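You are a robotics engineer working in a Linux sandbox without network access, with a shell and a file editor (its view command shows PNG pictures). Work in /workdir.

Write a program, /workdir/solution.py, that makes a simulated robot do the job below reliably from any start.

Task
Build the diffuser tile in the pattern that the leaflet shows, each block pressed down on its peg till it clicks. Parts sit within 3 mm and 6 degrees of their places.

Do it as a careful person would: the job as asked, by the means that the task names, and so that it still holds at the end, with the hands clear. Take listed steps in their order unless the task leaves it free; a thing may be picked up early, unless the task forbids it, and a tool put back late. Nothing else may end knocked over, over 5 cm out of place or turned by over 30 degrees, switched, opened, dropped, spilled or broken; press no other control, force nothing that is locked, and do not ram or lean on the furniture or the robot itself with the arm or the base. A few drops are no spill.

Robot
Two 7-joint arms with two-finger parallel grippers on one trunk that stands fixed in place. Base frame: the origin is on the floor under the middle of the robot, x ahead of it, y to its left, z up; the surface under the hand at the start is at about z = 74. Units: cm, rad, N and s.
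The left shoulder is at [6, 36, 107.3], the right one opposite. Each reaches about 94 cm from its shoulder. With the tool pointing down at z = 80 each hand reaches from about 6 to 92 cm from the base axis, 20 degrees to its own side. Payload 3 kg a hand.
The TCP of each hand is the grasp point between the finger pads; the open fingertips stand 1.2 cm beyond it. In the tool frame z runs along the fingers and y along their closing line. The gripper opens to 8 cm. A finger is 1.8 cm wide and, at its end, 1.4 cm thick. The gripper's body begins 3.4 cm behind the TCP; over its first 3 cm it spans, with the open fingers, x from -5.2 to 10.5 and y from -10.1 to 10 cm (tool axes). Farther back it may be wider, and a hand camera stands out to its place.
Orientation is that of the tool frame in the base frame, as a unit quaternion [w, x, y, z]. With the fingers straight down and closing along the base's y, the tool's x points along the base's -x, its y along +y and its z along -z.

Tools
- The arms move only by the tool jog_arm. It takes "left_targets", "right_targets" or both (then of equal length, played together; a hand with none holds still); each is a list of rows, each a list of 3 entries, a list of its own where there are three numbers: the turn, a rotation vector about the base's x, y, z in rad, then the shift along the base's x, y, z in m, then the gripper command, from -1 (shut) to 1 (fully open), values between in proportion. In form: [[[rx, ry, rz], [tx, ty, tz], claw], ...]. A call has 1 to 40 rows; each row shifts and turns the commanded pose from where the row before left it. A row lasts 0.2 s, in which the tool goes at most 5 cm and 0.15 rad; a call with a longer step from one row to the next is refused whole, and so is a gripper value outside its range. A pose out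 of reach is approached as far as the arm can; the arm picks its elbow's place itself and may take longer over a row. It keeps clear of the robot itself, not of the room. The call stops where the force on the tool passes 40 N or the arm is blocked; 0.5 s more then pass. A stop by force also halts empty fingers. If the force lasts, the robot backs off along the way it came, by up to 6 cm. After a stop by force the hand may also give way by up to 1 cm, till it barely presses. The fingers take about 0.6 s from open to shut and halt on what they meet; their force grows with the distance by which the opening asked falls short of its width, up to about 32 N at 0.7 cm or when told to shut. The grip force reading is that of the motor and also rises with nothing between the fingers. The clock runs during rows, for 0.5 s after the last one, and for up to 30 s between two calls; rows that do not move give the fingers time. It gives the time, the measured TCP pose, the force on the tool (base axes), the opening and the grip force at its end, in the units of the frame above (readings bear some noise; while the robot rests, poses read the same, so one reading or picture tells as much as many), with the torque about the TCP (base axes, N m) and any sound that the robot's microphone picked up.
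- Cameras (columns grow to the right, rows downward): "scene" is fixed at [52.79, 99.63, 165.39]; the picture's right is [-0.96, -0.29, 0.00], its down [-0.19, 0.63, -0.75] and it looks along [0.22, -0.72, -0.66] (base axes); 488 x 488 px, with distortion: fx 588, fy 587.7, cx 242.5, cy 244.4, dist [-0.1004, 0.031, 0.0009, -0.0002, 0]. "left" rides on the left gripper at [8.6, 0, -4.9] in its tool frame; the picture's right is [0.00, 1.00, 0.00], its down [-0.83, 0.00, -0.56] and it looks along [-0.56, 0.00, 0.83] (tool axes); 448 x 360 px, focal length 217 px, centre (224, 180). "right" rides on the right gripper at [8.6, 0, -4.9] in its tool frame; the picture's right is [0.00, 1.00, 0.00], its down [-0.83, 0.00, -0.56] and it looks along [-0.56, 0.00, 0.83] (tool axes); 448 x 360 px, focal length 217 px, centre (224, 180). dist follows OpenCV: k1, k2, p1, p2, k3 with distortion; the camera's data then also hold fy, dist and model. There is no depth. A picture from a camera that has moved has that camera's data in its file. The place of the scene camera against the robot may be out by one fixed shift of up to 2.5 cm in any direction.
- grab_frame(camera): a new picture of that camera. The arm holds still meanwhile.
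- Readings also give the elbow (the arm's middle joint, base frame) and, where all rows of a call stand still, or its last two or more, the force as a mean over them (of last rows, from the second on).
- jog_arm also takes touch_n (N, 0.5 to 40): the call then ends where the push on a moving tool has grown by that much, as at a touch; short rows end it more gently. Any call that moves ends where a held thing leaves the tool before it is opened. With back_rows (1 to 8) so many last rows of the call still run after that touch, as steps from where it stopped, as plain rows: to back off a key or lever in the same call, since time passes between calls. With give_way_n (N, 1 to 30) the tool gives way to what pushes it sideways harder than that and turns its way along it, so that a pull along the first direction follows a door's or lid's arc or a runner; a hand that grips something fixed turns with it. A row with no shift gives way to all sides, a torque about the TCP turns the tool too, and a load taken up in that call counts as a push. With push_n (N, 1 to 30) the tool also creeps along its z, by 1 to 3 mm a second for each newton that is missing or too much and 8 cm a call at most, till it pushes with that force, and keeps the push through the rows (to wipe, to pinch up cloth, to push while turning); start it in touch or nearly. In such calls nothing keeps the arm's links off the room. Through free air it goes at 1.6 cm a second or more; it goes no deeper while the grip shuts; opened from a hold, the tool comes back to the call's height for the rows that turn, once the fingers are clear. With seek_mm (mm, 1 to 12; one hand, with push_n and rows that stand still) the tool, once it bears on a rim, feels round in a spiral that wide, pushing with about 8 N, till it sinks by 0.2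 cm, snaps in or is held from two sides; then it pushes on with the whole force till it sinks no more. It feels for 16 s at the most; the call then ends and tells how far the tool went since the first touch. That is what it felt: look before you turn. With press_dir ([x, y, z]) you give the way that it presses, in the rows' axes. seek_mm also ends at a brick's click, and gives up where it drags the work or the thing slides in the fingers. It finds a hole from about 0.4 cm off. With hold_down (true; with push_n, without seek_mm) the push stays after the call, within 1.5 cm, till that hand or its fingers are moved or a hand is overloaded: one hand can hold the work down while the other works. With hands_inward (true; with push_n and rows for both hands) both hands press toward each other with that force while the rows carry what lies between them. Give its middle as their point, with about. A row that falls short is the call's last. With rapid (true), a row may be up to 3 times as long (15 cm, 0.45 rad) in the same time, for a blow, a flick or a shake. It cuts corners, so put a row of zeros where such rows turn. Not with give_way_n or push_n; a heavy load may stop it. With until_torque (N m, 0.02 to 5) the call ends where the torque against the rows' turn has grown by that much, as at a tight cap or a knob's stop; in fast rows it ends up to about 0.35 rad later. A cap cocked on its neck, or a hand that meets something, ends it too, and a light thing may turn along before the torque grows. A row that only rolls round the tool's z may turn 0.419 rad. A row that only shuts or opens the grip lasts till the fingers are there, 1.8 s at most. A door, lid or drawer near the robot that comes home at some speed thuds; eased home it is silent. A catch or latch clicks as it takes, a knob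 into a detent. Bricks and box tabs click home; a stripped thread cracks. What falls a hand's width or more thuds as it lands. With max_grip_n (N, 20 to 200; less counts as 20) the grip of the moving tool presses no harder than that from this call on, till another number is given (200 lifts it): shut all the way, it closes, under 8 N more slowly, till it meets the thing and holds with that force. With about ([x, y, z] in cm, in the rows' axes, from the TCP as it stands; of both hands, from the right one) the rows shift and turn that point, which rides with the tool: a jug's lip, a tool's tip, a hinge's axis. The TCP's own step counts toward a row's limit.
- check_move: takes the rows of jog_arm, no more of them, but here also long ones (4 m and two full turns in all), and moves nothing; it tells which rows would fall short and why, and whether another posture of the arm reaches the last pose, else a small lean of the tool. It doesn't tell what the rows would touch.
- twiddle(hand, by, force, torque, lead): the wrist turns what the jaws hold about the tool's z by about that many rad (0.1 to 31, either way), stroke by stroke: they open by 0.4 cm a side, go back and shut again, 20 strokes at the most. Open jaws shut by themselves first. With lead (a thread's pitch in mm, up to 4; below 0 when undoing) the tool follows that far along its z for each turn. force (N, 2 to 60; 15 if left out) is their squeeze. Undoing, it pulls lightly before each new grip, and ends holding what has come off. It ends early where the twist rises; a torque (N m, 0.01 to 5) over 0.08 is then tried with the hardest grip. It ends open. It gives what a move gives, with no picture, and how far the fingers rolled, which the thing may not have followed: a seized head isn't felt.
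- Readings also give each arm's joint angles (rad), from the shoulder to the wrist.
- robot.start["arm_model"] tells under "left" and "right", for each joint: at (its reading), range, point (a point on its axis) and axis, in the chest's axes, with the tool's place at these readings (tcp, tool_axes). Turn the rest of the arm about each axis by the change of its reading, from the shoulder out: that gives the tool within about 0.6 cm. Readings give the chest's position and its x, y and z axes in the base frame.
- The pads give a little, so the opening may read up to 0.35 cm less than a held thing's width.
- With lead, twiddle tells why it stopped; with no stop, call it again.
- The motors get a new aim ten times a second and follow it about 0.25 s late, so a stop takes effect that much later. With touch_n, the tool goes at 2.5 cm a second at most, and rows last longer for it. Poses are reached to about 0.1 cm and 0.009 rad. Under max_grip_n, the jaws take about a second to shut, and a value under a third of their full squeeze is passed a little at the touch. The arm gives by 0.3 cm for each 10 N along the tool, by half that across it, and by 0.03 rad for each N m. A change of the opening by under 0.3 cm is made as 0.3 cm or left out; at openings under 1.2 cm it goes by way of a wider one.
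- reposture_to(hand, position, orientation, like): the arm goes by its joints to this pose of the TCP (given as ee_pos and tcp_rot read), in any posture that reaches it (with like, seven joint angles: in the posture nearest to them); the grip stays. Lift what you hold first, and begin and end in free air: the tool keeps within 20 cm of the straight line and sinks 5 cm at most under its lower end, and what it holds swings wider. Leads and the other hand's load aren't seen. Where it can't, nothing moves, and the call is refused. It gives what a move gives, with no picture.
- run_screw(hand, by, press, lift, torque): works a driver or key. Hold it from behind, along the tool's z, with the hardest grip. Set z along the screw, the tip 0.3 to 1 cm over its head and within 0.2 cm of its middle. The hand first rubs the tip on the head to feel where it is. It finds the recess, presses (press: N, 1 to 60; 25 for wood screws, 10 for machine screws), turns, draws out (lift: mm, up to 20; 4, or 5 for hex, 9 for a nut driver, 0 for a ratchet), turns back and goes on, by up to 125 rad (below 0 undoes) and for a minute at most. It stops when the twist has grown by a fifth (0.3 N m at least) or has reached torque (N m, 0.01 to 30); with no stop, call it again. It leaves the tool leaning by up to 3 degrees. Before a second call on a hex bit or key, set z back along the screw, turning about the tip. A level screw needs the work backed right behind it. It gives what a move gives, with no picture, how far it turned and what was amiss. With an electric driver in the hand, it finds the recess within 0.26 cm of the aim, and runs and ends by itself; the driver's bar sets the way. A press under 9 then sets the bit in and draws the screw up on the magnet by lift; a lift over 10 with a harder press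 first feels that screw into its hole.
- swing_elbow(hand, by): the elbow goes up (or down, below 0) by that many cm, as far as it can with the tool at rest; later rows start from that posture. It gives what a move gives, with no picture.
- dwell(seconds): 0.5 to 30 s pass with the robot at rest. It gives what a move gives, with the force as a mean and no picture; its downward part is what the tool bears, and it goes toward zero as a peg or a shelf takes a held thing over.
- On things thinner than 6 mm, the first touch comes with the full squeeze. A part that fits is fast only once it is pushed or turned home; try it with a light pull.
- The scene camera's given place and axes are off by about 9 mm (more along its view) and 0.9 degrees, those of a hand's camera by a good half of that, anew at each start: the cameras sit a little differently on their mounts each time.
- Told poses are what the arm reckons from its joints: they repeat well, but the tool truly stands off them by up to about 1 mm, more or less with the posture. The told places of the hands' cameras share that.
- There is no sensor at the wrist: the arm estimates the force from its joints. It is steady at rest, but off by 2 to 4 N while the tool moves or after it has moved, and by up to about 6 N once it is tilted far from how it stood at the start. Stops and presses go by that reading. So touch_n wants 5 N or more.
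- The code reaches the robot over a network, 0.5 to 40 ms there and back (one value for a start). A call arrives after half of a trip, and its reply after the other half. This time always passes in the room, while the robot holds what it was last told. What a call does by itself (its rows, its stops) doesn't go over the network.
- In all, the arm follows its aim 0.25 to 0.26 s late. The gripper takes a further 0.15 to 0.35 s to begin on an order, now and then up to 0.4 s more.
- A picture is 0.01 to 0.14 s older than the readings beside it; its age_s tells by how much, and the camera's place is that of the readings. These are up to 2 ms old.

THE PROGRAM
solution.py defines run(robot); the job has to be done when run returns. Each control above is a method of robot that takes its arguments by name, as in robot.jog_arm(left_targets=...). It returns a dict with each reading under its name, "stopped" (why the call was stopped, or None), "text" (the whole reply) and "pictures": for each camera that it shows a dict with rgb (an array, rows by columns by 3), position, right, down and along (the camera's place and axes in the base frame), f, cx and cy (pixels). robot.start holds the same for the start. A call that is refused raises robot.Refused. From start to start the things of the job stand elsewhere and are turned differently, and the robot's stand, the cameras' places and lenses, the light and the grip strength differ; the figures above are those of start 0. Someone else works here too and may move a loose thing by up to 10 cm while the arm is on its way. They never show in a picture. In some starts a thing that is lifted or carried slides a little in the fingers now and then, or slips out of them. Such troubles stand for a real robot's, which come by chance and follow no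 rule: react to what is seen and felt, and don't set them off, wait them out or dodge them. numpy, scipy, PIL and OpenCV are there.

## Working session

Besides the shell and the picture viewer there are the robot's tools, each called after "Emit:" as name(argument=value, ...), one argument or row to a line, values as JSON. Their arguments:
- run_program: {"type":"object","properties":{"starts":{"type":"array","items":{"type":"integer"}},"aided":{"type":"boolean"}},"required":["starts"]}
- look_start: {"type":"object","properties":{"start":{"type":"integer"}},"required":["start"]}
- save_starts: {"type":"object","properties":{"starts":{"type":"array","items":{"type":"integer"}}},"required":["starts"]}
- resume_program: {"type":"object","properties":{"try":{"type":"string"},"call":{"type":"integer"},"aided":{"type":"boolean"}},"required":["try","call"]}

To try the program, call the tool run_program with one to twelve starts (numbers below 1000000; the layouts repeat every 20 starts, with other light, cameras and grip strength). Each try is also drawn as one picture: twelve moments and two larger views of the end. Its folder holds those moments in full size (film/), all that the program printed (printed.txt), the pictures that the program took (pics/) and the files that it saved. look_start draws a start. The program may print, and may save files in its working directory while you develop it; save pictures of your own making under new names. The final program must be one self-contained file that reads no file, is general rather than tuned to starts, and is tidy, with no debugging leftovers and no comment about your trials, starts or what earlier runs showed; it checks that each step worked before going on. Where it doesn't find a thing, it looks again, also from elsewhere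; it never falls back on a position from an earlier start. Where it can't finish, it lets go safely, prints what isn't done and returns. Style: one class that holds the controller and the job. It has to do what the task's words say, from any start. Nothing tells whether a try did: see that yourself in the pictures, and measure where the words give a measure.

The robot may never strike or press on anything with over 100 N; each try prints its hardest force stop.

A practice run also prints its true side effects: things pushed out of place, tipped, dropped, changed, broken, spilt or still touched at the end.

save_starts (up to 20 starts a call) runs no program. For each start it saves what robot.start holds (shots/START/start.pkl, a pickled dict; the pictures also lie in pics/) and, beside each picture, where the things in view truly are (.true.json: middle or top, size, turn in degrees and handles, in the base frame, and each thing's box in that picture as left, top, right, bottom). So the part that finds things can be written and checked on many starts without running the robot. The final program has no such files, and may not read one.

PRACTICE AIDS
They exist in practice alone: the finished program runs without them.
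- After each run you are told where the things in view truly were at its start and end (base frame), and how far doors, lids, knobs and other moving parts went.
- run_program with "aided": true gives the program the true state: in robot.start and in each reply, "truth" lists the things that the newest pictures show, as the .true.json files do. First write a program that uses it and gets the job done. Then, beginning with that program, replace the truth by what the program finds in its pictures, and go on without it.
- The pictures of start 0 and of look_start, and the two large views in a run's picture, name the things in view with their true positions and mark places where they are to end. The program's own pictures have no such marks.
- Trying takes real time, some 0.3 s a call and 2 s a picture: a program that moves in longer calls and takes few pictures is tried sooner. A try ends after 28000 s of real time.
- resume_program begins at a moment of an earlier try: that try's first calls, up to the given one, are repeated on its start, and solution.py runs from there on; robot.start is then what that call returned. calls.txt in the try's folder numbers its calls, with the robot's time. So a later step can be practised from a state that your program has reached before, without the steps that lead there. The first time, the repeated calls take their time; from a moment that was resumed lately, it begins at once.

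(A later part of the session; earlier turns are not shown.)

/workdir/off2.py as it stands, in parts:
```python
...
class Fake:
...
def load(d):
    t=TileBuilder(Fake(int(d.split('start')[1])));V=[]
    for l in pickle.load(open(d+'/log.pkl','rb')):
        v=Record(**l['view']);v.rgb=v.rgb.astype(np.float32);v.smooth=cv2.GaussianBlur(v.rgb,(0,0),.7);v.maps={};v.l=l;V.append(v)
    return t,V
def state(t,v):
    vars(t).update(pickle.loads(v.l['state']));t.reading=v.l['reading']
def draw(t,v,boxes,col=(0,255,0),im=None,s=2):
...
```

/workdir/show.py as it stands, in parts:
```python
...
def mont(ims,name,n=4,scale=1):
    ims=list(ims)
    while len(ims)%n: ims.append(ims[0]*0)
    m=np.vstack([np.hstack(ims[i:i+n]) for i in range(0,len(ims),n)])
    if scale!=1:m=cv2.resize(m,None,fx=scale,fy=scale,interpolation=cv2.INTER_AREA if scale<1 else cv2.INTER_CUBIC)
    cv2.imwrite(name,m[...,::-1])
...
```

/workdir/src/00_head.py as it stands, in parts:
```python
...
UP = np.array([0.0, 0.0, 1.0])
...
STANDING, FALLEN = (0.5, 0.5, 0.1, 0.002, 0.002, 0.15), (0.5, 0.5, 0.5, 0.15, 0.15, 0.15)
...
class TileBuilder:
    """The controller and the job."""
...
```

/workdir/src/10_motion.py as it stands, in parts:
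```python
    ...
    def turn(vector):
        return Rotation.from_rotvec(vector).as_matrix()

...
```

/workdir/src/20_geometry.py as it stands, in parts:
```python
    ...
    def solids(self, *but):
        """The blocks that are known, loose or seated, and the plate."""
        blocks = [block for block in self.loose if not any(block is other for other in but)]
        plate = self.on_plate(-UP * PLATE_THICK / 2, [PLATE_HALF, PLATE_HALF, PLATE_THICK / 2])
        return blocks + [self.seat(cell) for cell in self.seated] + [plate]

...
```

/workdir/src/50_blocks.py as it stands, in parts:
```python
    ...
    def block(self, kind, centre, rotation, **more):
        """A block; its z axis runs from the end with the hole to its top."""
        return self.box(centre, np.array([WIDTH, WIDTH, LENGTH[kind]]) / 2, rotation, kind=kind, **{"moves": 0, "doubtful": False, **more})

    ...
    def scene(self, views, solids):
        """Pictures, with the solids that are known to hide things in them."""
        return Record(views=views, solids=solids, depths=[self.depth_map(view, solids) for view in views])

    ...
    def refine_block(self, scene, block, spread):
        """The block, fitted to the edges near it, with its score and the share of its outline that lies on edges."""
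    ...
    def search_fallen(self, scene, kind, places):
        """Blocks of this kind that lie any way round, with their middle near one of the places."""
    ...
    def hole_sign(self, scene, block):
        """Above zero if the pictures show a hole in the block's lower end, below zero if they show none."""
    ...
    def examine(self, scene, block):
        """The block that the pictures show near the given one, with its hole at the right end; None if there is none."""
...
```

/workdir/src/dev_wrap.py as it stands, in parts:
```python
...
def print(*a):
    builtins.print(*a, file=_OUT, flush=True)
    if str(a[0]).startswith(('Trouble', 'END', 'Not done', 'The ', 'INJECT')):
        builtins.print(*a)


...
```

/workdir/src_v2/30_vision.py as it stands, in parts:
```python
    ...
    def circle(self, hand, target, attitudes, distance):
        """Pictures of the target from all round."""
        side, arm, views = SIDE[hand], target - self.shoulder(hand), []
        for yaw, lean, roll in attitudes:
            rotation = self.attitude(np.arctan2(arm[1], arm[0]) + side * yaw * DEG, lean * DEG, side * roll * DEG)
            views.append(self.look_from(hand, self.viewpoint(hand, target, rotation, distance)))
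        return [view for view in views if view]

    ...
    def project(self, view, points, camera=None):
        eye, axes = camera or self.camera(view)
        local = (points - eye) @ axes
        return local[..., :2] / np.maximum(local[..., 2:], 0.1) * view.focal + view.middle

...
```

```bash
cd /workdir && grep -n -A70 -m1 'INJECT' runs/012_start28/trace.txt | grep -v '#' | cut -c1-250; echo; grep -n -A12 'INJECT drop at \[75.68' runs/012_start29/trace.txt | cut -c1-250; cat show.py | head -40
```

```text
243:INJECT drop at [73.01  4.34 89.34] row 16 of 20
244-        truth: short birch block [78.8, 9.4, 79.4] yaw 77.0 tilt 90
246-!! TROUBLE a block slipped out of the fingers
247-Trouble: a block slipped out of the fingers
248->> recover
250->> survey
251->> survey_views left
261-   survey_views -> [<view 48>, <view 49>, <view 50>, <view 51>] (0.1s)
262->> survey_views right
272-   survey_views -> [<view 52>, <view 53>, <view 54>, <view 55>] (0.1s)
286-      <cedar [ 73.68 -19.03  78.49] yaw1.9 z[-0.  0.  1.] support=0.73 score=0.38>
287-      <cedar [73.46 40.94 78.59] yaw-6.5 z[-0. -0.  1.] support=0.68 score=0.38>
288-      <oak [73.56 -4.36 79.69] yaw1.1 z[-0. -0.  1.] support=0.56 score=0.37>
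289-      <cedar [ 73.63 -11.73  78.45] yaw3.2 z[-0.  0.  1.] support=0.63 score=0.37>
290-      <oak [ 82.71 -11.74  79.7 ] yaw-4.5 z[-0. -0.  1.] support=0.70 score=0.36>
291-      <walnut [82.34 26.53 81.29] yaw-6.3 z[-0. -0.  1.] support=0.48 score=0.34>
292-      <walnut [82.71 33.88 80.86] yaw-1.3 z[-0. -0.  1.] support=0.63 score=0.33>
293-      <walnut [82.6  -4.44 81.06] yaw-0.1 z[-0.  0.  1.] support=0.62 score=0.32>
294-      <birch [64.48 33.7  77.39] yaw-6.7 z[-0. -0.  1.] support=0.61 score=0.32>
295-      <birch [64.38 40.9  77.45] yaw-0.6 z[-0. -0.  1.] support=0.82 score=0.30>
296-      <oak [73.59 26.37 79.88] yaw2.1 z[-0. -0.  1.] support=0.61 score=0.30>
297-      <oak [73.5  33.76 79.84] yaw5.3 z[-0. -0.  1.] support=0.68 score=0.29>
298-      <cedar [64.57 26.37 78.53] yaw-2.2 z[-0.  0.  1.] support=0.58 score=0.28>
299-      <birch [78.83  9.39 79.5 ] yaw-12.9 z[ 0.97 -0.22  0.03] support=0.57 score=0.27>
300->> inspect <birch [78.83  9.39 79.5 ] yaw-12.9 z[ 0.97 -0.22  0.03] support=0.57 score=0.27>
313-   examine <views=[6 items] solids=[15 items] depths=[6 items]> <birch [78.83  9.39 79.5 ] yaw-12.9 z[ 0.97 -0.22  0.03] support=0.57 score=0.27> -> None (6.6s)

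1077:INJECT drop at [75.68 18.34 93.81] row 14 of 17
1078-        truth: long oak block [-60.7, 45.1, 2.0] yaw 60.0 tilt 90
1079-      #671 t1297 l 6r  [75.66 18.33 95.91] F [0.3 0.6 0.8] w 0.0 21.5  ['heard: thud, thud']
1080-!! TROUBLE a block slipped out of the fingers
1081-Trouble: a block slipped out of the fingers
1082->> recover
1083->> survey
1084->> survey_views left
1085-      #672 t1300 l 12r  [ 68.65  24.55 101.35] F [ 1.1  0.4 -0.8] w 0.0 21.3  
1086-      #673 t1301 l 1r  [ 68.62  24.56 101.35] F [ 0.9 -0.2 -0.6] w 8.0 0.2  
1087-      #674 look left view 201
1088-      #675 t1303 l 5r  [ 66.74  38.43 101.46] F [-0.2 -0.4  0.1] w 8.0 0.0  
1089-      #676 look left view 202
import pickle,cv2,numpy as np,sys
def mont(ims,name,n=4,scale=1):
    ims=list(ims)
    while len(ims)%n: ims.append(ims[0]*0)
    m=np.vstack([np.hstack(ims[i:i+n]) for i in range(0,len(ims),n)])
    if scale!=1:m=cv2.resize(m,None,fx=scale,fy=scale,interpolation=cv2.INTER_AREA if scale<1 else cv2.INTER_CUBIC)
    cv2.imwrite(name,m[...,::-1])
if __name__=='__main__':
    L=pickle.load(open(sys.argv[1]+'/log.pkl','rb'))
    mont([cv2.rotate(l['pic']['rgb'],cv2.ROTATE_180) for l in L],'v/a.png',5,.65)
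```

```bash
cd /workdir && awk '/>> take.*walnut/{f=1} f' runs/012_start30/trace.txt | grep -E 'take|truth|TROUBLE|INJECT|examine|check_held|STOP|reach|heard' | sed -E 's/<views.*items\]> //; s/held=<walnut/held=</' | cut -c1-230 | head -90
```

```text
>> take <block=<walnut [82.38 26.48 81.13] yaw-7.6 z[-0. -0.  1.] support=0.65 score=0.44> hand=left held=< [0.  0.  4.7] yaw0.0 z[ 0.  0. -1.]> quarter=2 cell=[1, 2] opening=5.60>
        truth: tall walnut block [82.4, 26.5, 82.6] yaw -97.0 tilt 0
        truth: tall walnut block [83.1, 21.8, 79.4] yaw -130.0 tilt 77
      #822 t1584 l 21r  [82.41 26.48 94.75] F [-0.5  2.   2.1] w 0.0 23.7 STOP stopped in row 3 (left hand): the held thing left the tool; the commanded pose is now the  
!! TROUBLE a block slipped out of the fingers
   examine <walnut [83.14 21.77 79.26] yaw12.4 z[-0.28  0.93 -0.23] support=0.79 score=0.40> -> <walnut [83.12 21.77 79.3 ] yaw12.2 z[-0.29  0.93 -0.23]> (6.8s)
>> take <block=<walnut [83.12 21.77 79.3 ] yaw12.2 z[-0.29  0.93 -0.23]> hand=left held=< [4.76 0.06 0.21] yaw0.0 z[ 0.95  0.07 -0.31]> quarter=0 opening=4.90 cell=None>
        truth: tall walnut block [83.1, 22.0, 79.8] yaw -123.0 tilt 82
        truth: tall walnut block [83.1, 21.9, 84.6] yaw -123.0 tilt 82
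        truth: tall walnut block [65.1, -11.5, 80.1] yaw 62.0 tilt 95
   check_held <view 273> -> True (0.3s)
        truth: tall walnut block [65.0, -12.0, 80.8] yaw -122.0 tilt 75
        truth: tall walnut block [64.9, -12.0, 79.9] yaw -122.0 tilt 75
        truth: tall walnut block [65.0, -11.9, 78.6] yaw -119.0 tilt 81
      #877 t1701 l 21r {'touch_n': 6} [ 63.02 -15.38  80.97] F [-0.4 -0.1  1.2] w 3.98 29.9 STOP stopped in row 16 (left hand): the force on the tool changed by as much as was asked; the  
        truth: tall walnut block [65.0, -12.0, 77.6] yaw 166.0 tilt 90
   examine <walnut [ 65.1  -11.77  77.61] yaw-30.0 z[0.5  0.87 0.  ]> -> <walnut [ 64.97 -11.93  77.56] yaw-30.2 z[0.5  0.86 0.  ]> (6.0s)
>> take <block=<walnut [ 64.97 -11.93  77.56] yaw-30.2 z[0.5  0.86 0.  ]> hand=left held=< [0.69 0.   0.98] yaw0.0 z[ 0.82  0.   -0.57]> quarter=1 cell=None opening=5.60>
        truth: tall walnut block [65.0, -12.0, 79.1] yaw 109.0 tilt 90
        truth: tall walnut block [65.1, -11.7, 83.2] yaw 0.0 tilt 180
   check_held <view 281> -> True (0.3s)
        truth: tall walnut block [65.2, -11.7, 82.4] yaw 0.0 tilt 180
        truth: tall walnut block [65.2, -11.6, 81.1] yaw 0.0 tilt 180
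      #907 t1761 l 21r {'touch_n': 6} [ 63.98 -11.59  81.09] F [-1.3  3.6  3.6] w 4.0 30.0 STOP stopped in row 13 (left hand): the force on the tool changed by as much as was asked; the  
   examine <walnut [ 65.13 -11.64  81.11] yaw-0.0 z[0. 0. 1.]> -> <walnut [ 65.09 -11.49  81.08] yaw-0.0 z[ 0.  0. -1.]> (6.1s)
>> take <block=<walnut [ 65.09 -11.49  81.08] yaw-0.0 z[ 0.  0. -1.]> hand=left held=< [0.69 0.   0.98] yaw0.0 z[-0.82  0.    0.57]> quarter=0 cell=None opening=5.60>
        truth: tall walnut block [65.1, -11.7, 79.6] yaw 93.0 tilt 90
   check_held <view 289> -> True (0.3s)
        truth: tall walnut block [65.2, -11.7, 78.8] yaw 93.0 tilt 90
        truth: tall walnut block [65.1, -11.7, 77.6] yaw 61.0 tilt 90
      #934 t1827 l 21r {'touch_n': 6} [ 65.15 -11.73  78.8 ] F [-1.9  1.3  2.5] w 4.0 30.0 STOP stopped in row 12 (left hand): the force on the tool changed by as much as was asked; the  
   examine <walnut [ 65.15 -11.74  77.61] yaw-30.0 z[ 0.87 -0.5   0.  ]> -> <walnut [ 65.06 -11.67  77.56] yaw21.9 z[ 0.87 -0.5   0.  ]> (6.5s)
>> take <block=<walnut [ 65.06 -11.67  77.56] yaw21.9 z[ 0.87 -0.5   0.  ]> hand=right held=< [0.69 0.   0.98] yaw0.0 z[ 0.82  0.   -0.57]> quarter=0 cell=None opening=5.60>
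        truth: tall walnut block [65.4, -11.7, 83.3] yaw -1.0 tilt 1
   check_held <view 297> -> True (0.3s)
        truth: tall walnut block [65.2, -11.7, 83.4] yaw 0.0 tilt 0
        truth: tall walnut block [65.2, -11.7, 82.4] yaw 0.0 tilt 0
        truth: tall walnut block [65.2, -11.8, 81.9] yaw 0.0 tilt 0
      #961 t1877 r 21r {'touch_n': 6} [ 63.94 -11.81  81.79] F [-1.7 -1.2 -1.6] w 4.0 30.0  ['right hand out of reach, approached as far as the arm can: row 6 (row 6: joint 6 at its end (1 is at the shoul']
        truth: tall walnut block [65.2, -11.8, 81.1] yaw 0.0 tilt 0
   examine <walnut [ 65.07 -11.77  81.11] yaw-0.0 z[0. 0. 1.]> -> <walnut [ 65.08 -11.73  81.09] yaw0.2 z[-0.  0. -1.]> (6.1s)
>> take <block=<walnut [ 65.08 -11.73  81.09] yaw0.2 z[-0.  0. -1.]> hand=left held=< [0.69 0.   0.98] yaw0.0 z[-0.82  0.    0.57]> quarter=0 cell=None opening=5.60>
   check_held <view 305> -> True (0.3s)
        truth: tall walnut block [65.0, -11.7, 79.6] yaw -34.0 tilt 91
        truth: tall walnut block [65.1, -11.7, 78.7] yaw -36.0 tilt 91
      #990 t1945 l 21r {'touch_n': 6} [ 65.26 -11.82  78.95] F [-2.1  0.9  4.4] w 4.0 30.3 STOP stopped in row 11 (left hand): the force on the tool changed by as much as was asked; the  
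   examine <walnut [ 65.25 -11.71  77.61] yaw30.0 z[ 0.5  -0.87  0.  ]> -> <walnut [ 65.12 -11.67  77.55] yaw42.3 z[-0.5   0.86  0.  ]> (6.2s)
>> take <block=<walnut [ 65.12 -11.67  77.55] yaw42.3 z[-0.5   0.86  0.  ]> hand=left held=< [0.69 0.   0.98] yaw0.0 z[ 0.82  0.   -0.57]> quarter=0 cell=None opening=5.60>
        truth: tall walnut block [65.2, -11.7, 79.1] yaw 149.0 tilt 90
        truth: tall walnut block [65.1, -11.7, 83.1] yaw 0.0 tilt 0
   check_held <view 313> -> True (0.3s)
      #1018 t2002 l 21r {'touch_n': 6} [ 64.17 -11.7   82.29] F [-2.4  2.2  2.6] w 4.0 29.8 STOP stopped in row 4 (left hand): the force on the tool changed by as much as was asked; the c 
   examine <walnut [ 65.16 -11.7   81.11] yaw-0.0 z[0. 0. 1.]> -> <walnut [ 65.07 -11.6   81.09] yaw0.8 z[ 0.  0. -1.]> (5.4s)
>> take <block=<walnut [ 65.07 -11.6   81.09] yaw0.8 z[ 0.  0. -1.]> hand=left held=< [0.69 0.   0.98] yaw0.0 z[-0.82  0.    0.57]> quarter=2 cell=None opening=5.60>
   check_held <view 321> -> True (0.3s)
      #1045 t2067 l 21r {'touch_n': 6} [ 65.07 -11.61  78.86] F [-0.5  0.4  3.4] w 4.0 29.5 STOP stopped in row 11 (left hand): the force on the tool changed by as much as was asked; the  
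   examine <walnut [ 65.15 -11.72  77.61] yaw30.0 z[ 0.5  -0.87  0.  ]> -> <walnut [ 65.04 -11.58  77.57] yaw30.3 z[-0.51  0.86  0.  ]> (6.7s)
>> take <block=<walnut [ 65.04 -11.58  77.57] yaw30.3 z[-0.51  0.86  0.  ]> hand=left held=< [0.69 0.   0.98] yaw0.0 z[ 0.82  0.   -0.57]> quarter=1 cell=None opening=5.60>
INJECT drop at [ 65.18 -11.7   81.79] row 1 of 33
!! TROUBLE a block slipped out of the fingers
   examine <walnut [ 65.02 -11.58  77.6 ] yaw30.5 z[ 0.51 -0.86 -0.01] support=0.84 score=0.35> -> <walnut [ 65.04 -11.53  77.57] yaw30.8 z[-0.51  0.86  0.  ]> (5.9s)
>> take <block=<walnut [ 65.04 -11.53  77.57] yaw30.8 z[-0.51  0.86  0.  ]> hand=right held=< [0.69 0.   0.98] yaw0.0 z[ 0.82  0.   -0.57]> quarter=3 cell=None opening=5.60>
        truth: tall walnut block [66.0, -12.0, 82.9] yaw -29.0 tilt 10
   check_held <view 350> -> True (0.3s)
      #1128 t2233 r 21r {'touch_n': 6} [ 64.04 -11.76  81.22] F [-1.1 -0.8  1.7] w 4.0 30.2 STOP stopped in row 14 (right hand): the force on the tool changed by as much as was asked; the ['right hand out of reach, approached as f
   examine <walnut [ 65.11 -11.68  81.11] yaw-0.0 z[0. 0. 1.]> -> <walnut [ 65.1  -11.72  81.08] yaw0.0 z[ 0.  0. -1.]> (5.1s)
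>> take <block=<walnut [ 65.1  -11.72  81.08] yaw0.0 z[ 0.  0. -1.]> hand=left held=< [0.69 0.   0.98] yaw0.0 z[-0.82  0.    0.57]> quarter=2 cell=None opening=5.60>
   check_held <view 358> -> True (0.3s)
      #1157 t2298 l 21r {'touch_n': 6} [ 65.14 -11.75  78.92] F [-1.8  0.1  2.2] w 4.0 29.9 STOP stopped in row 12 (left hand): the force on the tool changed by as much as was asked; the  
   examine <walnut [ 65.1  -11.69  77.61] yaw-30.0 z[ 0.87 -0.5   0.  ]> -> <walnut [ 64.99 -11.65  77.56] yaw-29.7 z[ 0.87 -0.49  0.  ]> (5.1s)
>> take <block=<walnut [ 64.99 -11.65  77.56] yaw-29.7 z[ 0.87 -0.49  0.  ]> hand=right held=< [0.69 0.   0.98] yaw0.0 z[ 0.82  0.   -0.57]> quarter=3 cell=None opening=5.60>
        truth: tall walnut block [65.2, -11.7, 83.3] yaw 0.0 tilt 179
   check_held <view 366> -> True (0.2s)
        truth: tall walnut block [65.1, -11.8, 82.6] yaw 0.0 tilt 179
        truth: tall walnut block [65.1, -11.8, 81.4] yaw 0.0 tilt 179
      #1183 t2346 r 21r {'touch_n': 6} [ 63.82 -11.79  81.21] F [-2.9 -1.4 -0.6] w 4.0 30.3  ['right hand out of reach, approached as far as the arm can: row 11 (row 11: joint 6 at its end (1 is at the sho']
   examine <walnut [ 65.05 -11.77  81.11] yaw-0.0 z[0. 0. 1.]> -> <walnut [ 64.87 -11.66  81.08] yaw-0.7 z[ 0.  0. -1.]> (5.0s)
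>> take <block=<walnut [ 64.87 -11.66  81.08] yaw-0.7 z[ 0.  0. -1.]> hand=left held=< [0.69 0.   0.98] yaw0.0 z[-0.82  0.    0.57]> quarter=0 cell=None opening=5.60>
INJECT drop at [ 63.79 -11.67  83.89] row 28 of 36
        truth: tall walnut block [63.1, -10.7, 77.6] yaw 169.0 tilt 90
!! TROUBLE a block slipped out of the fingers
   examine <walnut [ 62.97 -10.66  77.55] yaw39.3 z[ 0.63 -0.77 -0.  ] support=0.86 score=0.40> -> <walnut [ 62.99 -10.63  77.57] yaw39.6 z[ 0.64 -0.77 -0.  ]> (7.1s)
>> take <block=<walnut [ 62.99 -10.63  77.57] yaw39.6 z[ 0.64 -0.77 -0.  ]> hand=right held=< [0.69 0.   0.98] yaw0.0 z[ 0.82  0.   -0.57]> quarter=1 cell=None opening=5.60>
        truth: tall walnut block [63.0, -10.7, 79.0] yaw -177.0 tilt 90
INJECT drop at [ 62.95 -10.7   84.79] row 20 of 24
        truth: tall walnut block [63.7, -10.8, 81.1] yaw -2.0 tilt 1
!! TROUBLE the right arm did not get where it was sent
        truth: tall walnut block [66.4, -10.9, 81.4] yaw -2.0 tilt 18
      #1266 t2518 r 4r  [ 67.25 -10.95  85.76] F [-2.7  2.4 30.3] w 4.0 30.4  ['right hand out of reach, approached as far as the arm can: row 3 (row 3: joint 2, 7 at its end (1 is at the sh']
!! TROUBLE the right arm did not get where it was sent
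```

```bash
cd /workdir && cat off2.py t20.py | head -80; grep -E 'examine' runs/012_start28/trace.txt | cut -c50-250
```

```text
import pickle,glob,time,numpy as np,cv2,sys,json
from show import mont
exec(''.join(open(f).read() for f in sorted(glob.glob('/workdir/src/[0-9]*.py'))))
np.set_printoptions(precision=2,suppress=True,linewidth=170)
class Fake:
    def __init__(s,n): s.start=pickle.load(open(f'/workdir/shots/{n%20}/start.pkl','rb'))
def load(d):
    t=TileBuilder(Fake(int(d.split('start')[1])));V=[]
    for l in pickle.load(open(d+'/log.pkl','rb')):
        v=Record(**l['view']);v.rgb=v.rgb.astype(np.float32);v.smooth=cv2.GaussianBlur(v.rgb,(0,0),.7);v.maps={};v.l=l;V.append(v)
    return t,V
def state(t,v):
    vars(t).update(pickle.loads(v.l['state']));t.reading=v.l['reading']
def draw(t,v,boxes,col=(0,255,0),im=None,s=2):
    if im is None: im=cv2.resize(((v.rgb/255)**.7*255).astype(np.uint8),None,fx=s,fy=s,interpolation=cv2.INTER_CUBIC)
    for b in boxes:
        for a,e,n1,n2 in t.box_edges(b.half):
            P=np.array([a,e])@b.rotation.T+b.centre;d=P[0]-t.camera(v)[0]
            if min(d@b.rotation@n1,d@b.rotation@n2)>0:continue
            u=(t.project(v,P)+.5)*s-.5
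            if abs(u).max()<5000:cv2.line(im,tuple((u[0]*16).astype(int).tolist()),tuple((u[1]*16).astype(int).tolist()),col,1,cv2.LINE_AA,4)
    return im
def pic(v): return ((v.rgb/255)**.7*255).astype(np.uint8)
from sim import *
t=fresh();A=pickle.load(open('bad0.pkl','rb'))+pickle.load(open('bad1.pkl','rb'));pickle.dump(A,open('bad.pkl','wb'))
def render(t,b):
    v=Record(hand='left',rgb=np.full((300,400,3),90,np.float32),eye=np.array([45.,11,125]),focal=420,middle=np.array([200,150.]));a=np.array([76,11,78.])-v.eye;a/=np.linalg.norm(a);r=np.array([0,-1.,0]);v.axes=np.c_[r,np.cross(a,r),a]
    im=v.rgb.astype(np.uint8);F=[];col={'birch':(235,225,200),'cedar':(190,80,60),'oak':(210,160,60),'walnut':(90,60,50)}
    for s in t.solids()[::-1]:
        for k in range(3):
            for g in (-1,1):
                n=s.rotation[:,k]*g;u=s.rotation[:,k-1]*s.half[k-1];w=s.rotation[:,k-2]*s.half[k-2];c=s.centre+n*s.half[k]
                if (c-v.eye)@n<0:
                    cc=np.array((80,230,80) if s is b else col.get(getattr(s,'kind',0),(170,150,130)))*(.65+.35*n@[-.3,.3,.9])
                    for i,j in itertools.product(np.arange(-1,1,.25),repeat=2):
                        q=np.array([c+u*(i+x)+w*(j+y) for x,y in((0,0),(.25,0),(.25,.25),(0,.25))]);F.append((np.linalg.norm(q.mean(0)-v.eye)+100*(not hasattr(s,'kind')),q,cc))
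    for d,q,cc in sorted(F,key=lambda f:-f[0]):cv2.fillConvexPoly(im,np.int32(t.project(v,q)),cc.tolist())
    return im
if __name__=='__main__':
  ims=[]
  for i in (0,1,2,3,4,5,13,14,15,17,19,20):
    c=A[i];b=copy.deepcopy(c['end']);t.seated=c['seated'];t.loose=copy.deepcopy(c['loose'])+[b];ims.append(render(t,b));print(i,b.kind,b.centre[:2],end=': ')
    for n in range(4):
        try:m=t.plan(b.kind)
        except t.Trouble:break
        t.forget(m.block);m.held.moves=m.block.moves;ch=(t.placement(m.hand,m.held) or t.placement(m.hand,m.held,margin=1));t.loose.append(ch.target)
        print(m.block.kind,m.block.centre[:2].round(),m.hand[0],m.held.angle,getattr(m,'how',''),'->',ch.target.centre[:2].round(),ch.target.rotation[:,2].round(1),end='; ')
    print()
  mont(ims,'v/a.png');print(t.fixtures[0].centre,t.fixtures[0].half,t.fixtures[0].rotation[:,2])
ths=[6 items]> <birch [65.32 -2.1  77.23] yaw30.9 z[-0.01  0.    1.  ] support=0.73 score=0.36> -> <birch [65.24 -2.02 77.28] yaw30.8 z[-0.  0.  1.]> (5.3s)
ths=[6 items]> <birch [78.83  9.39 79.5 ] yaw-12.9 z[ 0.97 -0.22  0.03] support=0.57 score=0.27> -> None (6.6s)
ths=[6 items]> <birch [78.85  9.53 79.4 ] yaw-13.3 z[ 0.97 -0.23  0.01] support=0.67 score=0.21> -> None (6.1s)
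ths=[6 items]> <birch [78.84  9.57 79.38] yaw-13.0 z[-0.97  0.22 -0.01] support=0.72 score=0.14> -> None (5.8s)
```

```bash
cd /workdir && cat > t24.py <<'E'
# collects all inspections with their views
from off2 import *
import re
out=[]
for d in sorted(glob.glob('runs/011_*')+glob.glob('runs/012_*')):
    L=pickle.load(open(d+'/log.pkl','rb'));txt=open(d+'/trace.txt').read()
    for seg in txt.split('>> inspect ')[1:]:
        if '   examine' not in seg: continue
        head,rest=seg.split('   examine',1)
        ids=[int(x) for x in re.findall(r'look \w+ view (\d+)',head)]
        m=re.match(r'<(\w+) \[([^\]]*)\]',seg);c=np.array(m[2].split(),float)
        tr=[x for i in ids for x in L[i]['truth'] or [] if m[1] in x['name'] and np.linalg.norm(np.array(x['centre'])-c)<3]
        out.append(dict(run=d,kind=m[1],centre=c,logs=[L[i] for i in ids],ids=ids,truth=tr[-1] if tr else None,result=rest.split('\n')[0].split('->')[1]))
    del L
for i,o in enumerate(out):
    pickle.dump(o,open(f'/workdir/insp/{i:03d}.pkl','wb'))
    t=o['truth'];print(i,o['run'][-2:],o['kind'],len(o['ids']),t and (t['centre'],t.get('tilt')),o['result'][:75])
E
mkdir -p insp; python t24.py > insp.txt; wc -l insp.txt; cut -c1-140 insp.txt | awk 'NR<=200' | grep -E 'None|, (0|1|179|180)\)'; python - <<'E'
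import pickle
print(pickle.load(open('/workdir/insp/010.pkl','rb'))['truth'])
E
```

```text
129 insp.txt
0 21 birch 6 ([66.4, -16.8, 77.3], 0)  <birch [ 66.33 -16.92  77.29] yaw-4.0 z[0. 0. 1.]> (5.2s)
2 21 birch 6 ([59.5, -0.1, 77.3], 0)  <birch [59.5  -0.26 77.3 ] yaw-0.8 z[-0. -0.  1.]> (5.0s)
4 22 birch 6 ([67.7, -1.1, 77.3], 0)  <birch [67.69 -1.23 77.36] yaw-37.0 z[-0. -0.  1.]> (5.5s)
5 22 birch 6 ([67.7, -1.1, 77.3], 0)  <birch [67.73 -1.19 77.41] yaw-36.8 z[-0. -0.  1.]> (5.3s)
6 22 oak 6 ([59.2, -15.3, 79.8], 0)  <oak [ 59.22 -15.37  79.89] yaw-0.8 z[ 0. -0.  1.]> (6.2s)
7 22 oak 6 ([68.0, 25.0, 79.8], 180)  <oak [68.   25.03 79.81] yaw-17.8 z[-0.  0. -1.]> (6.4s)
9 22 oak 6 ([59.4, -4.2, 79.8], 0)  <oak [59.43 -4.28 79.9 ] yaw-0.2 z[-0.  0.  1.]> (6.0s)
11 22 oak 6 ([73.4, 34.9, 79.8], 0)  <oak [73.39 34.89 79.79] yaw-31.8 z[-0. -0.  1.]> (6.1s)
13 22 oak 6 ([59.6, 26.1, 79.8], 0)  <oak [59.59 26.1  79.82] yaw-2.5 z[-0. -0.  1.]> (5.9s)
14 23 cedar 6 ([60.2, -3.5, 78.6], 0)  <cedar [60.12 -3.4  78.59] yaw4.4 z[-0. -0.  1.]> (5.1s)
15 23 cedar 6 ([73.5, -11.8, 78.6], 0)  <cedar [ 73.4  -11.71  78.63] yaw4.1 z[-0. -0.  1.]> (5.0s)
16 24 birch 6 ([59.7, 2.5, 77.3], 0)  <birch [59.68  2.61 77.29] yaw-11.5 z[ 0. -0.  1.]> (5.4s)
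17 24 birch 6 ([64.4, 33.9, 77.3], 0)  <birch [64.39 34.06 77.3 ] yaw-6.2 z[-0. -0.  1.]> (5.0s)
19 24 oak 6 ([73.8, -4.5, 79.8], 0)  <oak [73.73 -4.37 79.81] yaw0.9 z[ 0. -0.  1.]> (6.6s)
21 24 oak 6 ([59.5, -3.9, 79.8], 0)  <oak [59.41 -3.86 79.83] yaw0.3 z[ 0. -0.  1.]> (6.2s)
22 26 birch 6 ([72.8, 17.4, 79.3], 0)  <birch [72.89 17.52 79.3 ] yaw-0.2 z[-0. -0.  1.]> (5.8s)
23 26 cedar 6 ([64.4, 26.4, 78.6], 0)  <cedar [64.49 26.49 78.59] yaw-5.5 z[-0. -0.  1.]> (5.1s)
24 26 birch 6 ([81.4, 13.1, 79.3], 0)  <birch [81.52 13.19 79.29] yaw-1.1 z[-0. -0.  1.]> (5.7s)
28 26 cedar 6 ([59.6, -4.2, 78.6], 0)  <cedar [59.7  -4.24 78.58] yaw-0.7 z[-0.  0.  1.]> (5.8s)
29 27 birch 6 ([64.4, 33.8, 77.3], 0)  <birch [64.38 33.86 77.3 ] yaw-5.4 z[-0. -0.  1.]> (5.1s)
30 27 oak 6 ([82.6, -11.8, 79.8], 0)  <oak [ 82.64 -11.79  79.82] yaw-3.6 z[-0. -0.  1.]> (5.3s)
32 27 oak 6 ([59.6, -4.2, 79.8], 0)  <oak [59.65 -4.16 79.84] yaw0.1 z[0. 0. 1.]> (6.0s)
33 27 oak 6 ([60.4, -3.5, 79.8], 0)  <oak [60.39 -3.42 79.83] yaw7.6 z[0. 0. 1.]> (6.2s)
35 28 birch 6 ([65.2, -2.1, 77.3], 0)  <birch [65.24 -2.02 77.28] yaw30.8 z[-0.  0.  1.]> (5.3s)
36 28 birch 6 ([78.8, 9.4, 79.4], 90)  None (6.6s)
37 28 birch 6 ([78.8, 9.4, 79.4], 90)  None (6.1s)
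38 28 birch 6 ([78.8, 9.4, 79.4], 90)  None (5.8s)
39 29 birch 6 ([58.9, -18.8, 77.3], 0)  <birch [ 58.74 -18.77  77.25] yaw-12.1 z[-0. -0.  1.]> (5.5s)
40 29 birch 6 ([58.9, -18.9, 77.3], 0)  <birch [ 58.82 -18.76  77.27] yaw-12.2 z[-0.  0.  1.]> (5.9s)
41 29 birch 6 ([72.8, 4.6, 79.3], 0)  <birch [72.78  4.38 79.31] yaw-0.6 z[0. 0. 1.]> (5.9s)
42 29 cedar 6 ([68.5, 13.2, 80.5], 0)  <cedar [68.48 13.   80.53] yaw-1.5 z[-0.  0.  1.]> (5.9s)
45 29 oak 6 ([65.0, -15.6, 79.8], 180)  <oak [ 64.93 -15.51  79.8 ] yaw-2.4 z[-0.  0. -1.]> (6.0s)
47 29 oak 6 ([65.0, -15.7, 79.8], 0)  <oak [ 64.89 -15.69  79.77] yaw-1.3 z[ 0. -0.  1.]> (5.8s)
48 29 oak 6 ([74.4, -4.7, 79.8], 0)  <oak [74.26 -4.58 79.8 ] yaw-43.6 z[ 0. -0.  1.]> (5.7s)
49 29 oak 6 None  None (6.1s)
50 29 oak 6 None  None (6.1s)
51 29 oak 6 None  None (5.5s)
52 29 oak 6 None  None (6.6s)
53 29 oak 6 None  None (5.9s)
54 30 birch 6 ([72.8, 4.6, 79.3], 0)  <birch [72.85  4.59 79.27] yaw-0.5 z[ 0. -0.  1.]> (5.9s)
55 30 cedar 6 ([59.4, -4.2, 78.6], 0)  <cedar [59.4  -4.15 78.59] yaw-0.6 z[-0.  0.  1.]> (6.0s)
56 30 birch 6 ([64.2, 33.3, 77.3], 0)  <birch [64.25 33.33 77.31] yaw-4.4 z[-0. -0.  1.]> (6.3s)
59 30 cedar 6 ([65.1, -21.4, 78.6], 0)  <cedar [ 64.98 -21.38  78.55] yaw-12.0 z[-0.  0.  1.]> (5.3s)
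62 30 cedar 6 ([62.3, -15.4, 78.6], 0)  <cedar [ 62.24 -15.36  78.56] yaw-0.1 z[-0. -0.  1.]> (5.4s)
64 30 oak 6 ([65.2, -11.8, 79.8], 0)  <oak [ 65.16 -11.72  79.82] yaw0.7 z[ 0. -0.  1.]> (5.6s)
67 30 walnut 6 ([65.2, -11.6, 81.1], 180)  <walnut [ 65.09 -11.49  81.08] yaw-0.0 z[ 0.  0. -1.]> (6.1s)
69 30 walnut 6 ([65.2, -11.8, 81.1], 0)  <walnut [ 65.08 -11.73  81.09] yaw0.2 z[-0.  0. -1.]> (6.1s)
71 30 walnut 6 ([65.2, -11.7, 81.1], 0)  <walnut [ 65.07 -11.6   81.09] yaw0.8 z[ 0.  0. -1.]> (5.4s)
74 30 walnut 6 ([65.2, -11.8, 81.1], 0)  <walnut [ 65.1  -11.72  81.08] yaw0.0 z[ 0.  0. -1.]> (5.1s)
76 30 walnut 6 ([65.0, -11.7, 81.1], 180)  <walnut [ 64.87 -11.66  81.08] yaw-0.7 z[ 0.  0. -1.]> (5.0s)
78 31 birch 6 ([66.1, -6.3, 77.3], 180)  <birch [66.16 -6.34 77.33] yaw-15.6 z[ 0.  0. -1.]> (5.7s)
79 31 birch 6 ([59.4, 3.3, 77.3], 180)  <birch [59.41  3.26 77.28] yaw0.3 z[-0.  0. -1.]> (5.4s)
81 31 birch 6 ([59.6, 3.3, 77.3], 0)  <birch [59.59  3.29 77.3 ] yaw-0.6 z[ 0. -0.  1.]> (5.9s)
82 31 birch 6 ([59.5, 41.6, 77.3], 0)  <birch [59.55 41.62 77.29] yaw-4.2 z[-0. -0.  1.]> (5.5s)
83 31 cedar 6 ([69.3, 10.2, 83.9], 0)  <cedar [69.28 10.15 83.88] yaw2.2 z[-0. -0.  1.]> (5.8s)
84 31 cedar 6 ([62.3, -15.5, 78.6], 0)  <cedar [ 62.37 -15.54  78.57] yaw-0.6 z[-0. -0.  1.]> (5.2s)
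85 32 birch 6 ([65.7, -5.3, 77.3], 0)  <birch [65.65 -5.35 77.33] yaw4.9 z[ 0. -0.  1.]> (5.9s)
86 32 birch 6 ([60.1, 41.7, 77.3], 0)  <birch [60.13 41.68 77.33] yaw-3.2 z[-0. -0.  1.]> (5.4s)
87 32 birch 6 ([72.9, 4.6, 79.3], 0)  <birch [72.81  4.55 79.24] yaw-0.4 z[0. 0. 1.]> (5.6s)
90 32 oak 6 ([65.3, -8.0, 79.8], 0)  <oak [65.22 -8.03 79.83] yaw0.8 z[-0. -0.  1.]> (5.8s)
91 32 walnut 6 ([81.7, 22.9, 81.1], 0)  <walnut [81.63 22.9  81.06] yaw-0.4 z[ 0. -0. -1.]> (5.5s)
93 32 walnut 6 ([65.3, -11.8, 81.1], 0)  <walnut [ 65.25 -11.92  81.09] yaw0.7 z[ 0.  0. -1.]> (5.4s)
95 32 walnut 6 ([65.1, -11.8, 81.1], 180)  <walnut [ 65.02 -11.86  81.08] yaw0.3 z[ 0.  0. -1.]> (5.6s)
97 32 walnut 6 ([62.4, -7.8, 81.1], 0)  <walnut [62.41 -7.91 81.07] yaw0.5 z[-0. -0. -1.]> (5.5s)
100 32 walnut 6 None  <walnut [68.09 -8.1  77.56] yaw0.7 z[-1.   -0.01  0.  ]> (7.2s)
101 32 walnut 6 ([65.2, -11.9, 81.1], 0)  <walnut [ 65.13 -11.92  81.09] yaw1.0 z[ 0.  0. -1.]> (5.8s)
103 33 birch 6 ([72.8, 4.6, 79.3], 0)  <birch [72.79  4.6  79.25] yaw-1.8 z[ 0. -0.  1.]> (5.8s)
104 33 cedar 6 ([60.0, -5.3, 78.6], 0)  <cedar [59.88 -5.28 78.58] yaw6.7 z[-0. -0.  1.]> (5.9s)
105 33 birch 6 ([64.3, 33.8, 77.3], 0)  <birch [64.33 33.79 77.34] yaw-5.3 z[-0. -0.  1.]> (6.0s)
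106 33 birch 6 ([64.4, 33.8, 77.3], 0)  <birch [64.43 33.73 77.35] yaw-5.2 z[-0. -0.  1.]> (5.1s)
107 33 cedar 6 ([81.4, 4.6, 80.5], 0)  <cedar [81.39  4.53 80.55] yaw0.3 z[-0.  0.  1.]> (5.6s)
110 33 oak 6 ([65.2, -11.7, 79.8], 0)  <oak [ 65.04 -11.67  79.83] yaw-0.0 z[ 0. -0.  1.]> (5.6s)
112 34 cedar 6 ([62.6, -15.5, 78.6], 0)  <cedar [ 62.62 -15.45  78.53] yaw0.9 z[ 0. -0.  1.]> (5.7s)
113 34 oak 6 ([77.3, -5.8, 79.8], 0)  <oak [77.41 -5.87 79.75] yaw0.2 z[-0.  0.  1.]> (6.4s)
114 35 birch 6 ([60.1, 0.7, 77.3], 0)  <birch [60.05  0.69 77.29] yaw-12.1 z[0. 0. 1.]> (5.8s)
115 35 birch 6 ([68.6, 8.9, 79.3], 0)  <birch [68.52  8.91 79.21] yaw0.1 z[ 0. -0.  1.]> (5.6s)
116 35 birch 6 None  None (5.9s)
121 35 birch 6 ([59.7, -7.9, 77.3], 0)  <birch [59.55 -7.81 77.37] yaw0.7 z[ 0. -0.  1.]> (5.4s)
125 35 cedar 6 ([59.4, 3.4, 78.6], 0)  <cedar [59.34  3.39 78.54] yaw-0.2 z[ 0. -0.  1.]> (4.9s)
126 35 cedar 6 ([72.8, 8.8, 80.5], 0)  <cedar [72.74  8.84 80.46] yaw0.1 z[0. 0. 1.]> (5.4s)
127 35 oak 6 ([65.0, 30.1, 79.8], 0)  <oak [64.96 30.09 79.87] yaw-16.1 z[-0. -0.  1.]> (5.7s)
{'name': 'long oak block', 'centre': [70.8, 28.0, 77.6], 'size': [4.0, 4.0, 8.5], 'yaw': 20.0, 'tilt': 90, 'foot_top_z': [75.6, 79.6]}
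```

```bash
cd /workdir && cat > insp.py <<'E'
from off2 import *
def case(i):
    o=pickle.load(open(f'/workdir/insp/{i:03d}.pkl','rb'));t=TileBuilder(Fake(int(o['run'].split('start')[1])));V=[]
    for l in o['logs']:
        v=Record(**l['view']);v.rgb=v.rgb.astype(np.float32);v.smooth=cv2.GaussianBlur(v.rgb,(0,0),.7);v.maps={};v.l=l;V.append(v)
    state(t,V[-1]);b=min(t.loose,key=lambda b:np.linalg.norm(b.centre-o['centre']))
    return t,V,b,o
def crop(t,v,c,r=60,s=2,g=.6):
    u=t.project(v,np.array(c,float));im=((v.rgb/255)**g*255).astype(np.uint8)
    return cv2.resize(cv2.getRectSubPix(im,(2*r,2*r),tuple(map(float,u))),None,fx=s,fy=s,interpolation=cv2.INTER_CUBIC)
E
python - <<'E'
from insp import *
ims=[]
for i in (67,69,91,95,36):
    t,V,b,o=case(i)
    ims+=[crop(t,v,b.centre+[0,0,4*(b.kind=='walnut')]) for v in V]
mont(ims,'v/a.png',6)
E
```

```text
(no output)
```

View /workdir/v/a.png

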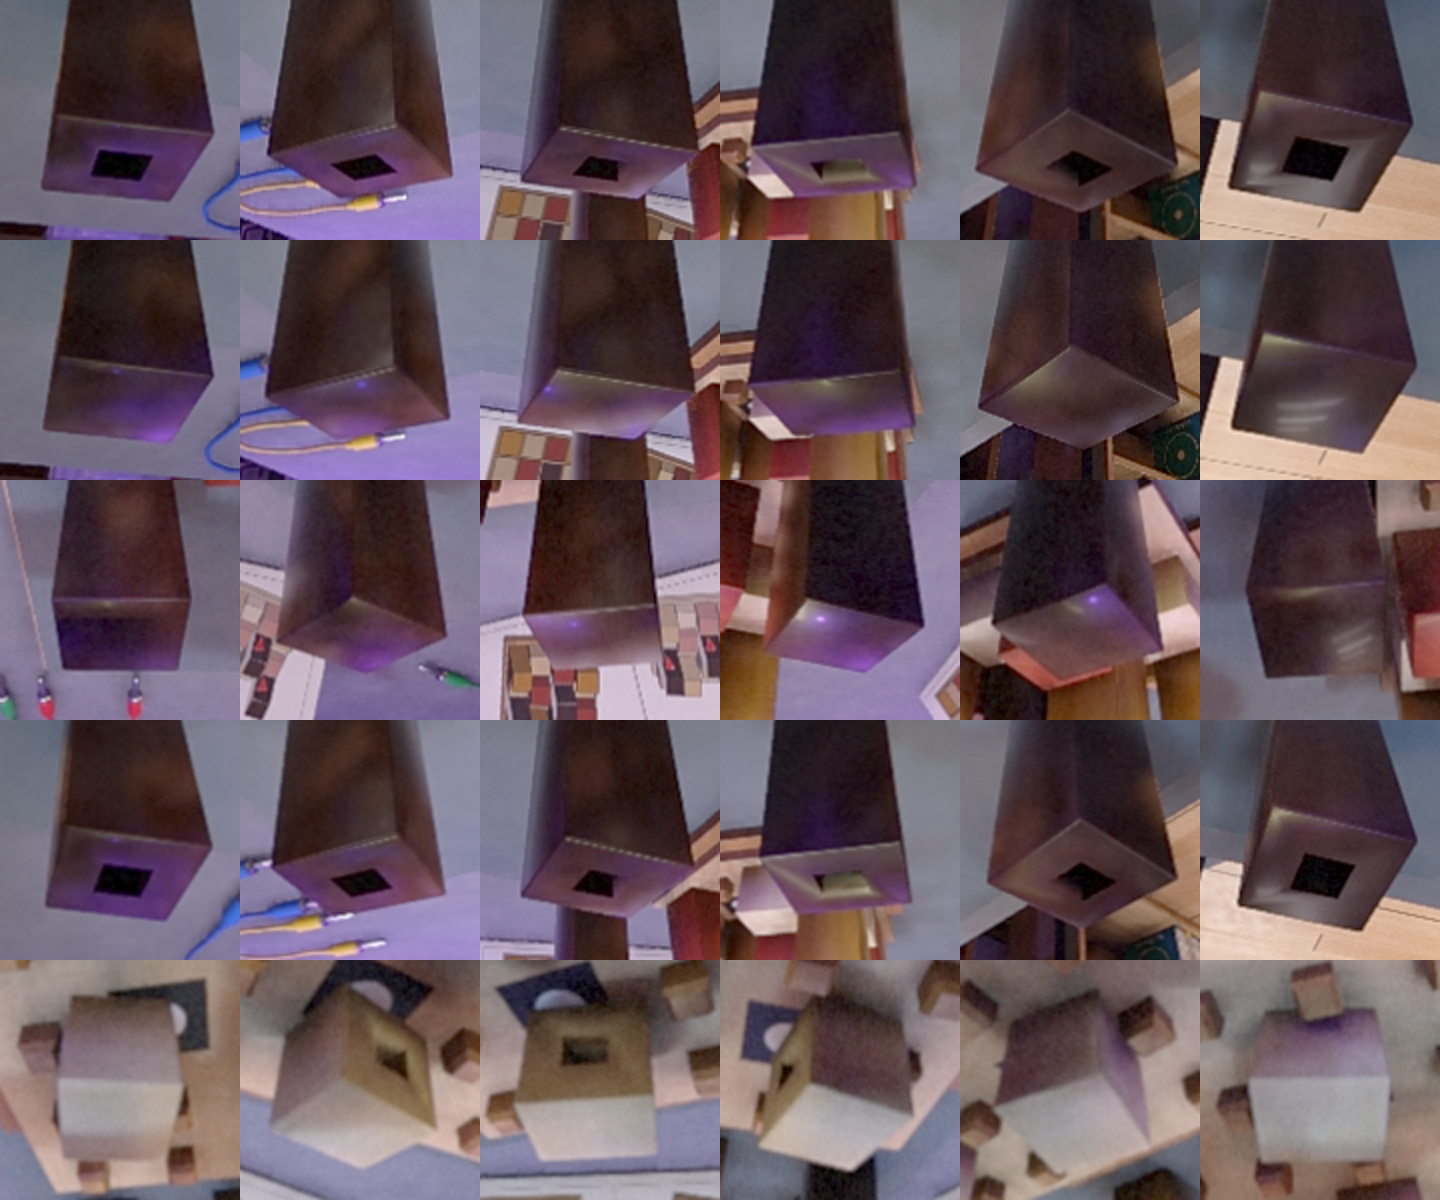

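```bash
cd /workdir && python - <<'E'
from insp import *
for i in (69,91,67):
    t,V,b,o=case(i)
    sc=t.scene(V,t.solids(b))
    f=t.refine_block(sc,b,FALLEN)
    for flip in (0,np.pi):
        s=t.block(b.kind,f.centre,f.rotation@t.turn([flip,0,0]))
        print(i,s.rotation[:,2],t.hole_sign(sc,s),[round(t.hole_sign(Record(views=[v],solids=sc.solids),s),2) for v in V])
    r=t.examine(sc,b);print(r.rotation[:,2],r.centre)
for i in (36,37,38,49,50,51,52,53,116,35,41,54):
    t,V,b,o=case(i)
    sc=t.scene(V,t.solids(b))
    found=t.search_fallen(sc,b.kind,b.centre+np.mgrid[-3:4,-3:4,-3:4].reshape(3,-1).T)+[t.refine_block(sc,b,FALLEN)]
    print(i,b.kind,[(round(f.score,2),round(f.support,2)) for f in found])
E
```

```text
69 [ 0. -0.  1.] 0.0 [np.float64(0.0), np.float64(0.0), np.float64(0.0), np.float64(0.0), np.float64(0.0), np.float64(0.0)]
69 [-0.  0. -1.] 0.08499808 [np.float32(-0.52), np.float32(-0.41), np.float32(0.64), np.float32(0.67), np.float32(0.66), np.float32(-0.67)]
[-0.  0. -1.] [ 65.08 -11.73  81.09]
91 [-0.  0.  1.] 0.0 [np.float64(0.0), np.float64(0.0), np.float64(0.0), np.float64(0.0), np.float64(0.0), np.float64(0.0)]
91 [ 0. -0. -1.] 0.75035065 [np.float32(0.67), np.float32(0.08), np.float32(0.67), np.float32(0.5), np.float32(0.67), np.float32(0.67)]
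[ 0. -0. -1.] [81.63 22.9  81.06]
67 [-0. -0.  1.] 0.0 [np.float64(0.0), np.float64(0.0), np.float64(0.0), np.float64(0.0), np.float64(0.0), np.float64(0.0)]
67 [ 0.  0. -1.] 0.9230769 [np.float32(0.67), np.float32(0.67), np.float32(0.67), np.float32(0.67), np.float32(0.67), np.float32(0.67)]
[ 0.  0. -1.] [ 65.09 -11.49  81.08]
36 birch [(np.float64(0.16), 0.27), (np.float64(0.19), 0.26), (np.float64(0.17), 0.21), (np.float64(0.16), 0.22), (np.float64(0.15), 0.19), (np.float64(0.17), 0.35), (np.float64(0.18), 0.42)]
37 birch [(np.float64(0.18), 0.48), (np.float64(0.15), 0.38), (np.float64(0.13), 0.32), (np.float64(0.13), 0.24), (np.float64(0.13), 0.24), (np.float64(0.12), 0.24), (np.float64(0.18), 0.41)]
38 birch [(np.float64(0.19), 0.46), (np.float64(0.14), 0.39), (np.float64(0.14), 0.23), (np.float64(0.14), 0.36), (np.float64(0.14), 0.37), (np.float64(0.12), 0.25), (np.float64(0.16), 0.38)]
49 oak [(np.float64(0.15), 0.29), (np.float64(0.15), 0.34), (np.float64(0.15), 0.22), (np.float64(0.13), 0.31), (np.float64(0.13), 0.35), (np.float64(0.14), 0.25), (np.float64(0.06), 0.22)]
50 oak [(np.float64(0.15), 0.31), (np.float64(0.16), 0.3), (np.float64(0.14), 0.28), (np.float64(0.15), 0.28), (np.float64(0.15), 0.34), (np.float64(0.13), 0.31), (np.float64(0.06), 0.23)]
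51 oak [(np.float64(0.16), 0.41), (np.float64(0.16), 0.37), (np.float64(0.14), 0.33), (np.float64(0.13), 0.32), (np.float64(0.13), 0.29), (np.float64(0.12), 0.3), (np.float64(0.04), 0.22)]
52 oak [(np.float64(0.14), 0.43), (np.float64(0.14), 0.37), (np.float64(0.13), 0.32), (np.float64(0.14), 0.3), (np.float64(0.14), 0.38), (np.float64(0.13), 0.38), (np.float64(0.05), 0.25)]
53 oak [(np.float64(0.13), 0.32), (np.float64(0.13), 0.32), (np.float64(0.13), 0.27), (np.float64(0.13), 0.32), (np.float64(0.13), 0.28), (np.float64(0.12), 0.29), (np.float64(0.08), 0.24)]
116 birch [(np.float64(0.25), 0.39), (np.float64(0.27), 0.4), (np.float64(0.27), 0.32), (np.float64(0.24), 0.37), (np.float64(0.25), 0.4), (np.float64(0.22), 0.3), (np.float64(0.13), 0.18)]
35 birch [(np.float64(0.32), 0.81), (np.float64(0.26), 0.55), (np.float64(0.24), 0.6), (np.float64(0.24), 0.43), (np.float64(0.23), 0.54), (np.float64(0.23), 0.57), (np.float64(0.32), 0.81)]
41 birch [(np.float64(0.26), 0.61), (np.float64(0.24), 0.45), (np.float64(0.23), 0.38), (np.float64(0.21), 0.34), (np.float64(0.21), 0.38), (np.float64(0.19), 0.29), (np.float64(0.26), 0.62)]
54 birch [(np.float64(0.28), 0.77), (np.float64(0.25), 0.53), (np.float64(0.23), 0.41), (np.float64(0.2), 0.32), (np.float64(0.21), 0.45), (np.float64(0.18), 0.31), (np.float64(0.28), 0.77)]
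```

```bash
cd /workdir && python - <<'E'
from insp import *
ims=[]
def ov(t,V,f,pts=None,r=60):
    for v in V:
        im=draw(t,v,[f],s=2)
        if pts is not None:
            for u in (t.project(v,pts)+.5)*2-.5: cv2.circle(im,tuple(np.int32(u).tolist()),1,(255,255,0),-1)
        u=(t.project(v,f.centre+[0,0,4*(f.kind=='walnut')])+.5)*2
        ims.append(cv2.getRectSubPix(im,(4*r,4*r),tuple(map(float,u))))
for i in (91,36,37,116):
    t,V,b,o=case(i)
    sc=t.scene(V,t.solids(b))
    found=t.search_fallen(sc,b.kind,b.centre+np.mgrid[-3:4,-3:4,-3:4].reshape(3,-1).T)+[t.refine_block(sc,b,FALLEN)]
    f=max(found,key=lambda f:f.support)
    ring = np.array([(x, y, 0) for x, y in itertools.product((-1, 0, 1), repeat=2) if x or y])
    ov(t,V,f,f.centre+(np.vstack([0.4*ring,1.45*ring])+UP*f.half[2]*np.sign(f.rotation[2,2]))@f.rotation.T if i==91 else None)
    print(i,f.centre,f.rotation[:,2],f.support,t.mount)
mont(ims,'v/a.png',6)
E
```

```text
91 [81.63 22.9  81.07] [-0.  0.  1.] 0.7783857729138167 {'left': array([-0.01,  0.14, -0.64,  0.01, -0.01,  0.  ]), 'right': array([-0.69,  0.49,  0.41,  0.01, -0.  , -0.01])}
36 [78.74  9.26 79.5 ] [ 0.98 -0.21  0.  ] 0.421875 {'left': array([ 0.03, -1.28,  0.31, -0.  ,  0.02, -0.01]), 'right': array([-0.36, -0.08,  0.15, -0.  , -0.  ,  0.01])}
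37 [78.75  9.24 79.56] [ 0.98 -0.2   0.01] 0.478515625 {'left': array([ 0.03, -1.28,  0.31, -0.  ,  0.02, -0.01]), 'right': array([-0.36, -0.08,  0.15, -0.  , -0.  ,  0.01])}
116 [98.83 21.93 76.5 ] [-0.76 -0.04 -0.64] 0.3962765957446808 {'left': array([-0.09, -0.24, -0.03, -0.  , -0.  ,  0.  ]), 'right': array([-0.13, -0.56,  1.35,  0.  ,  0.01, -0.  ])}
```

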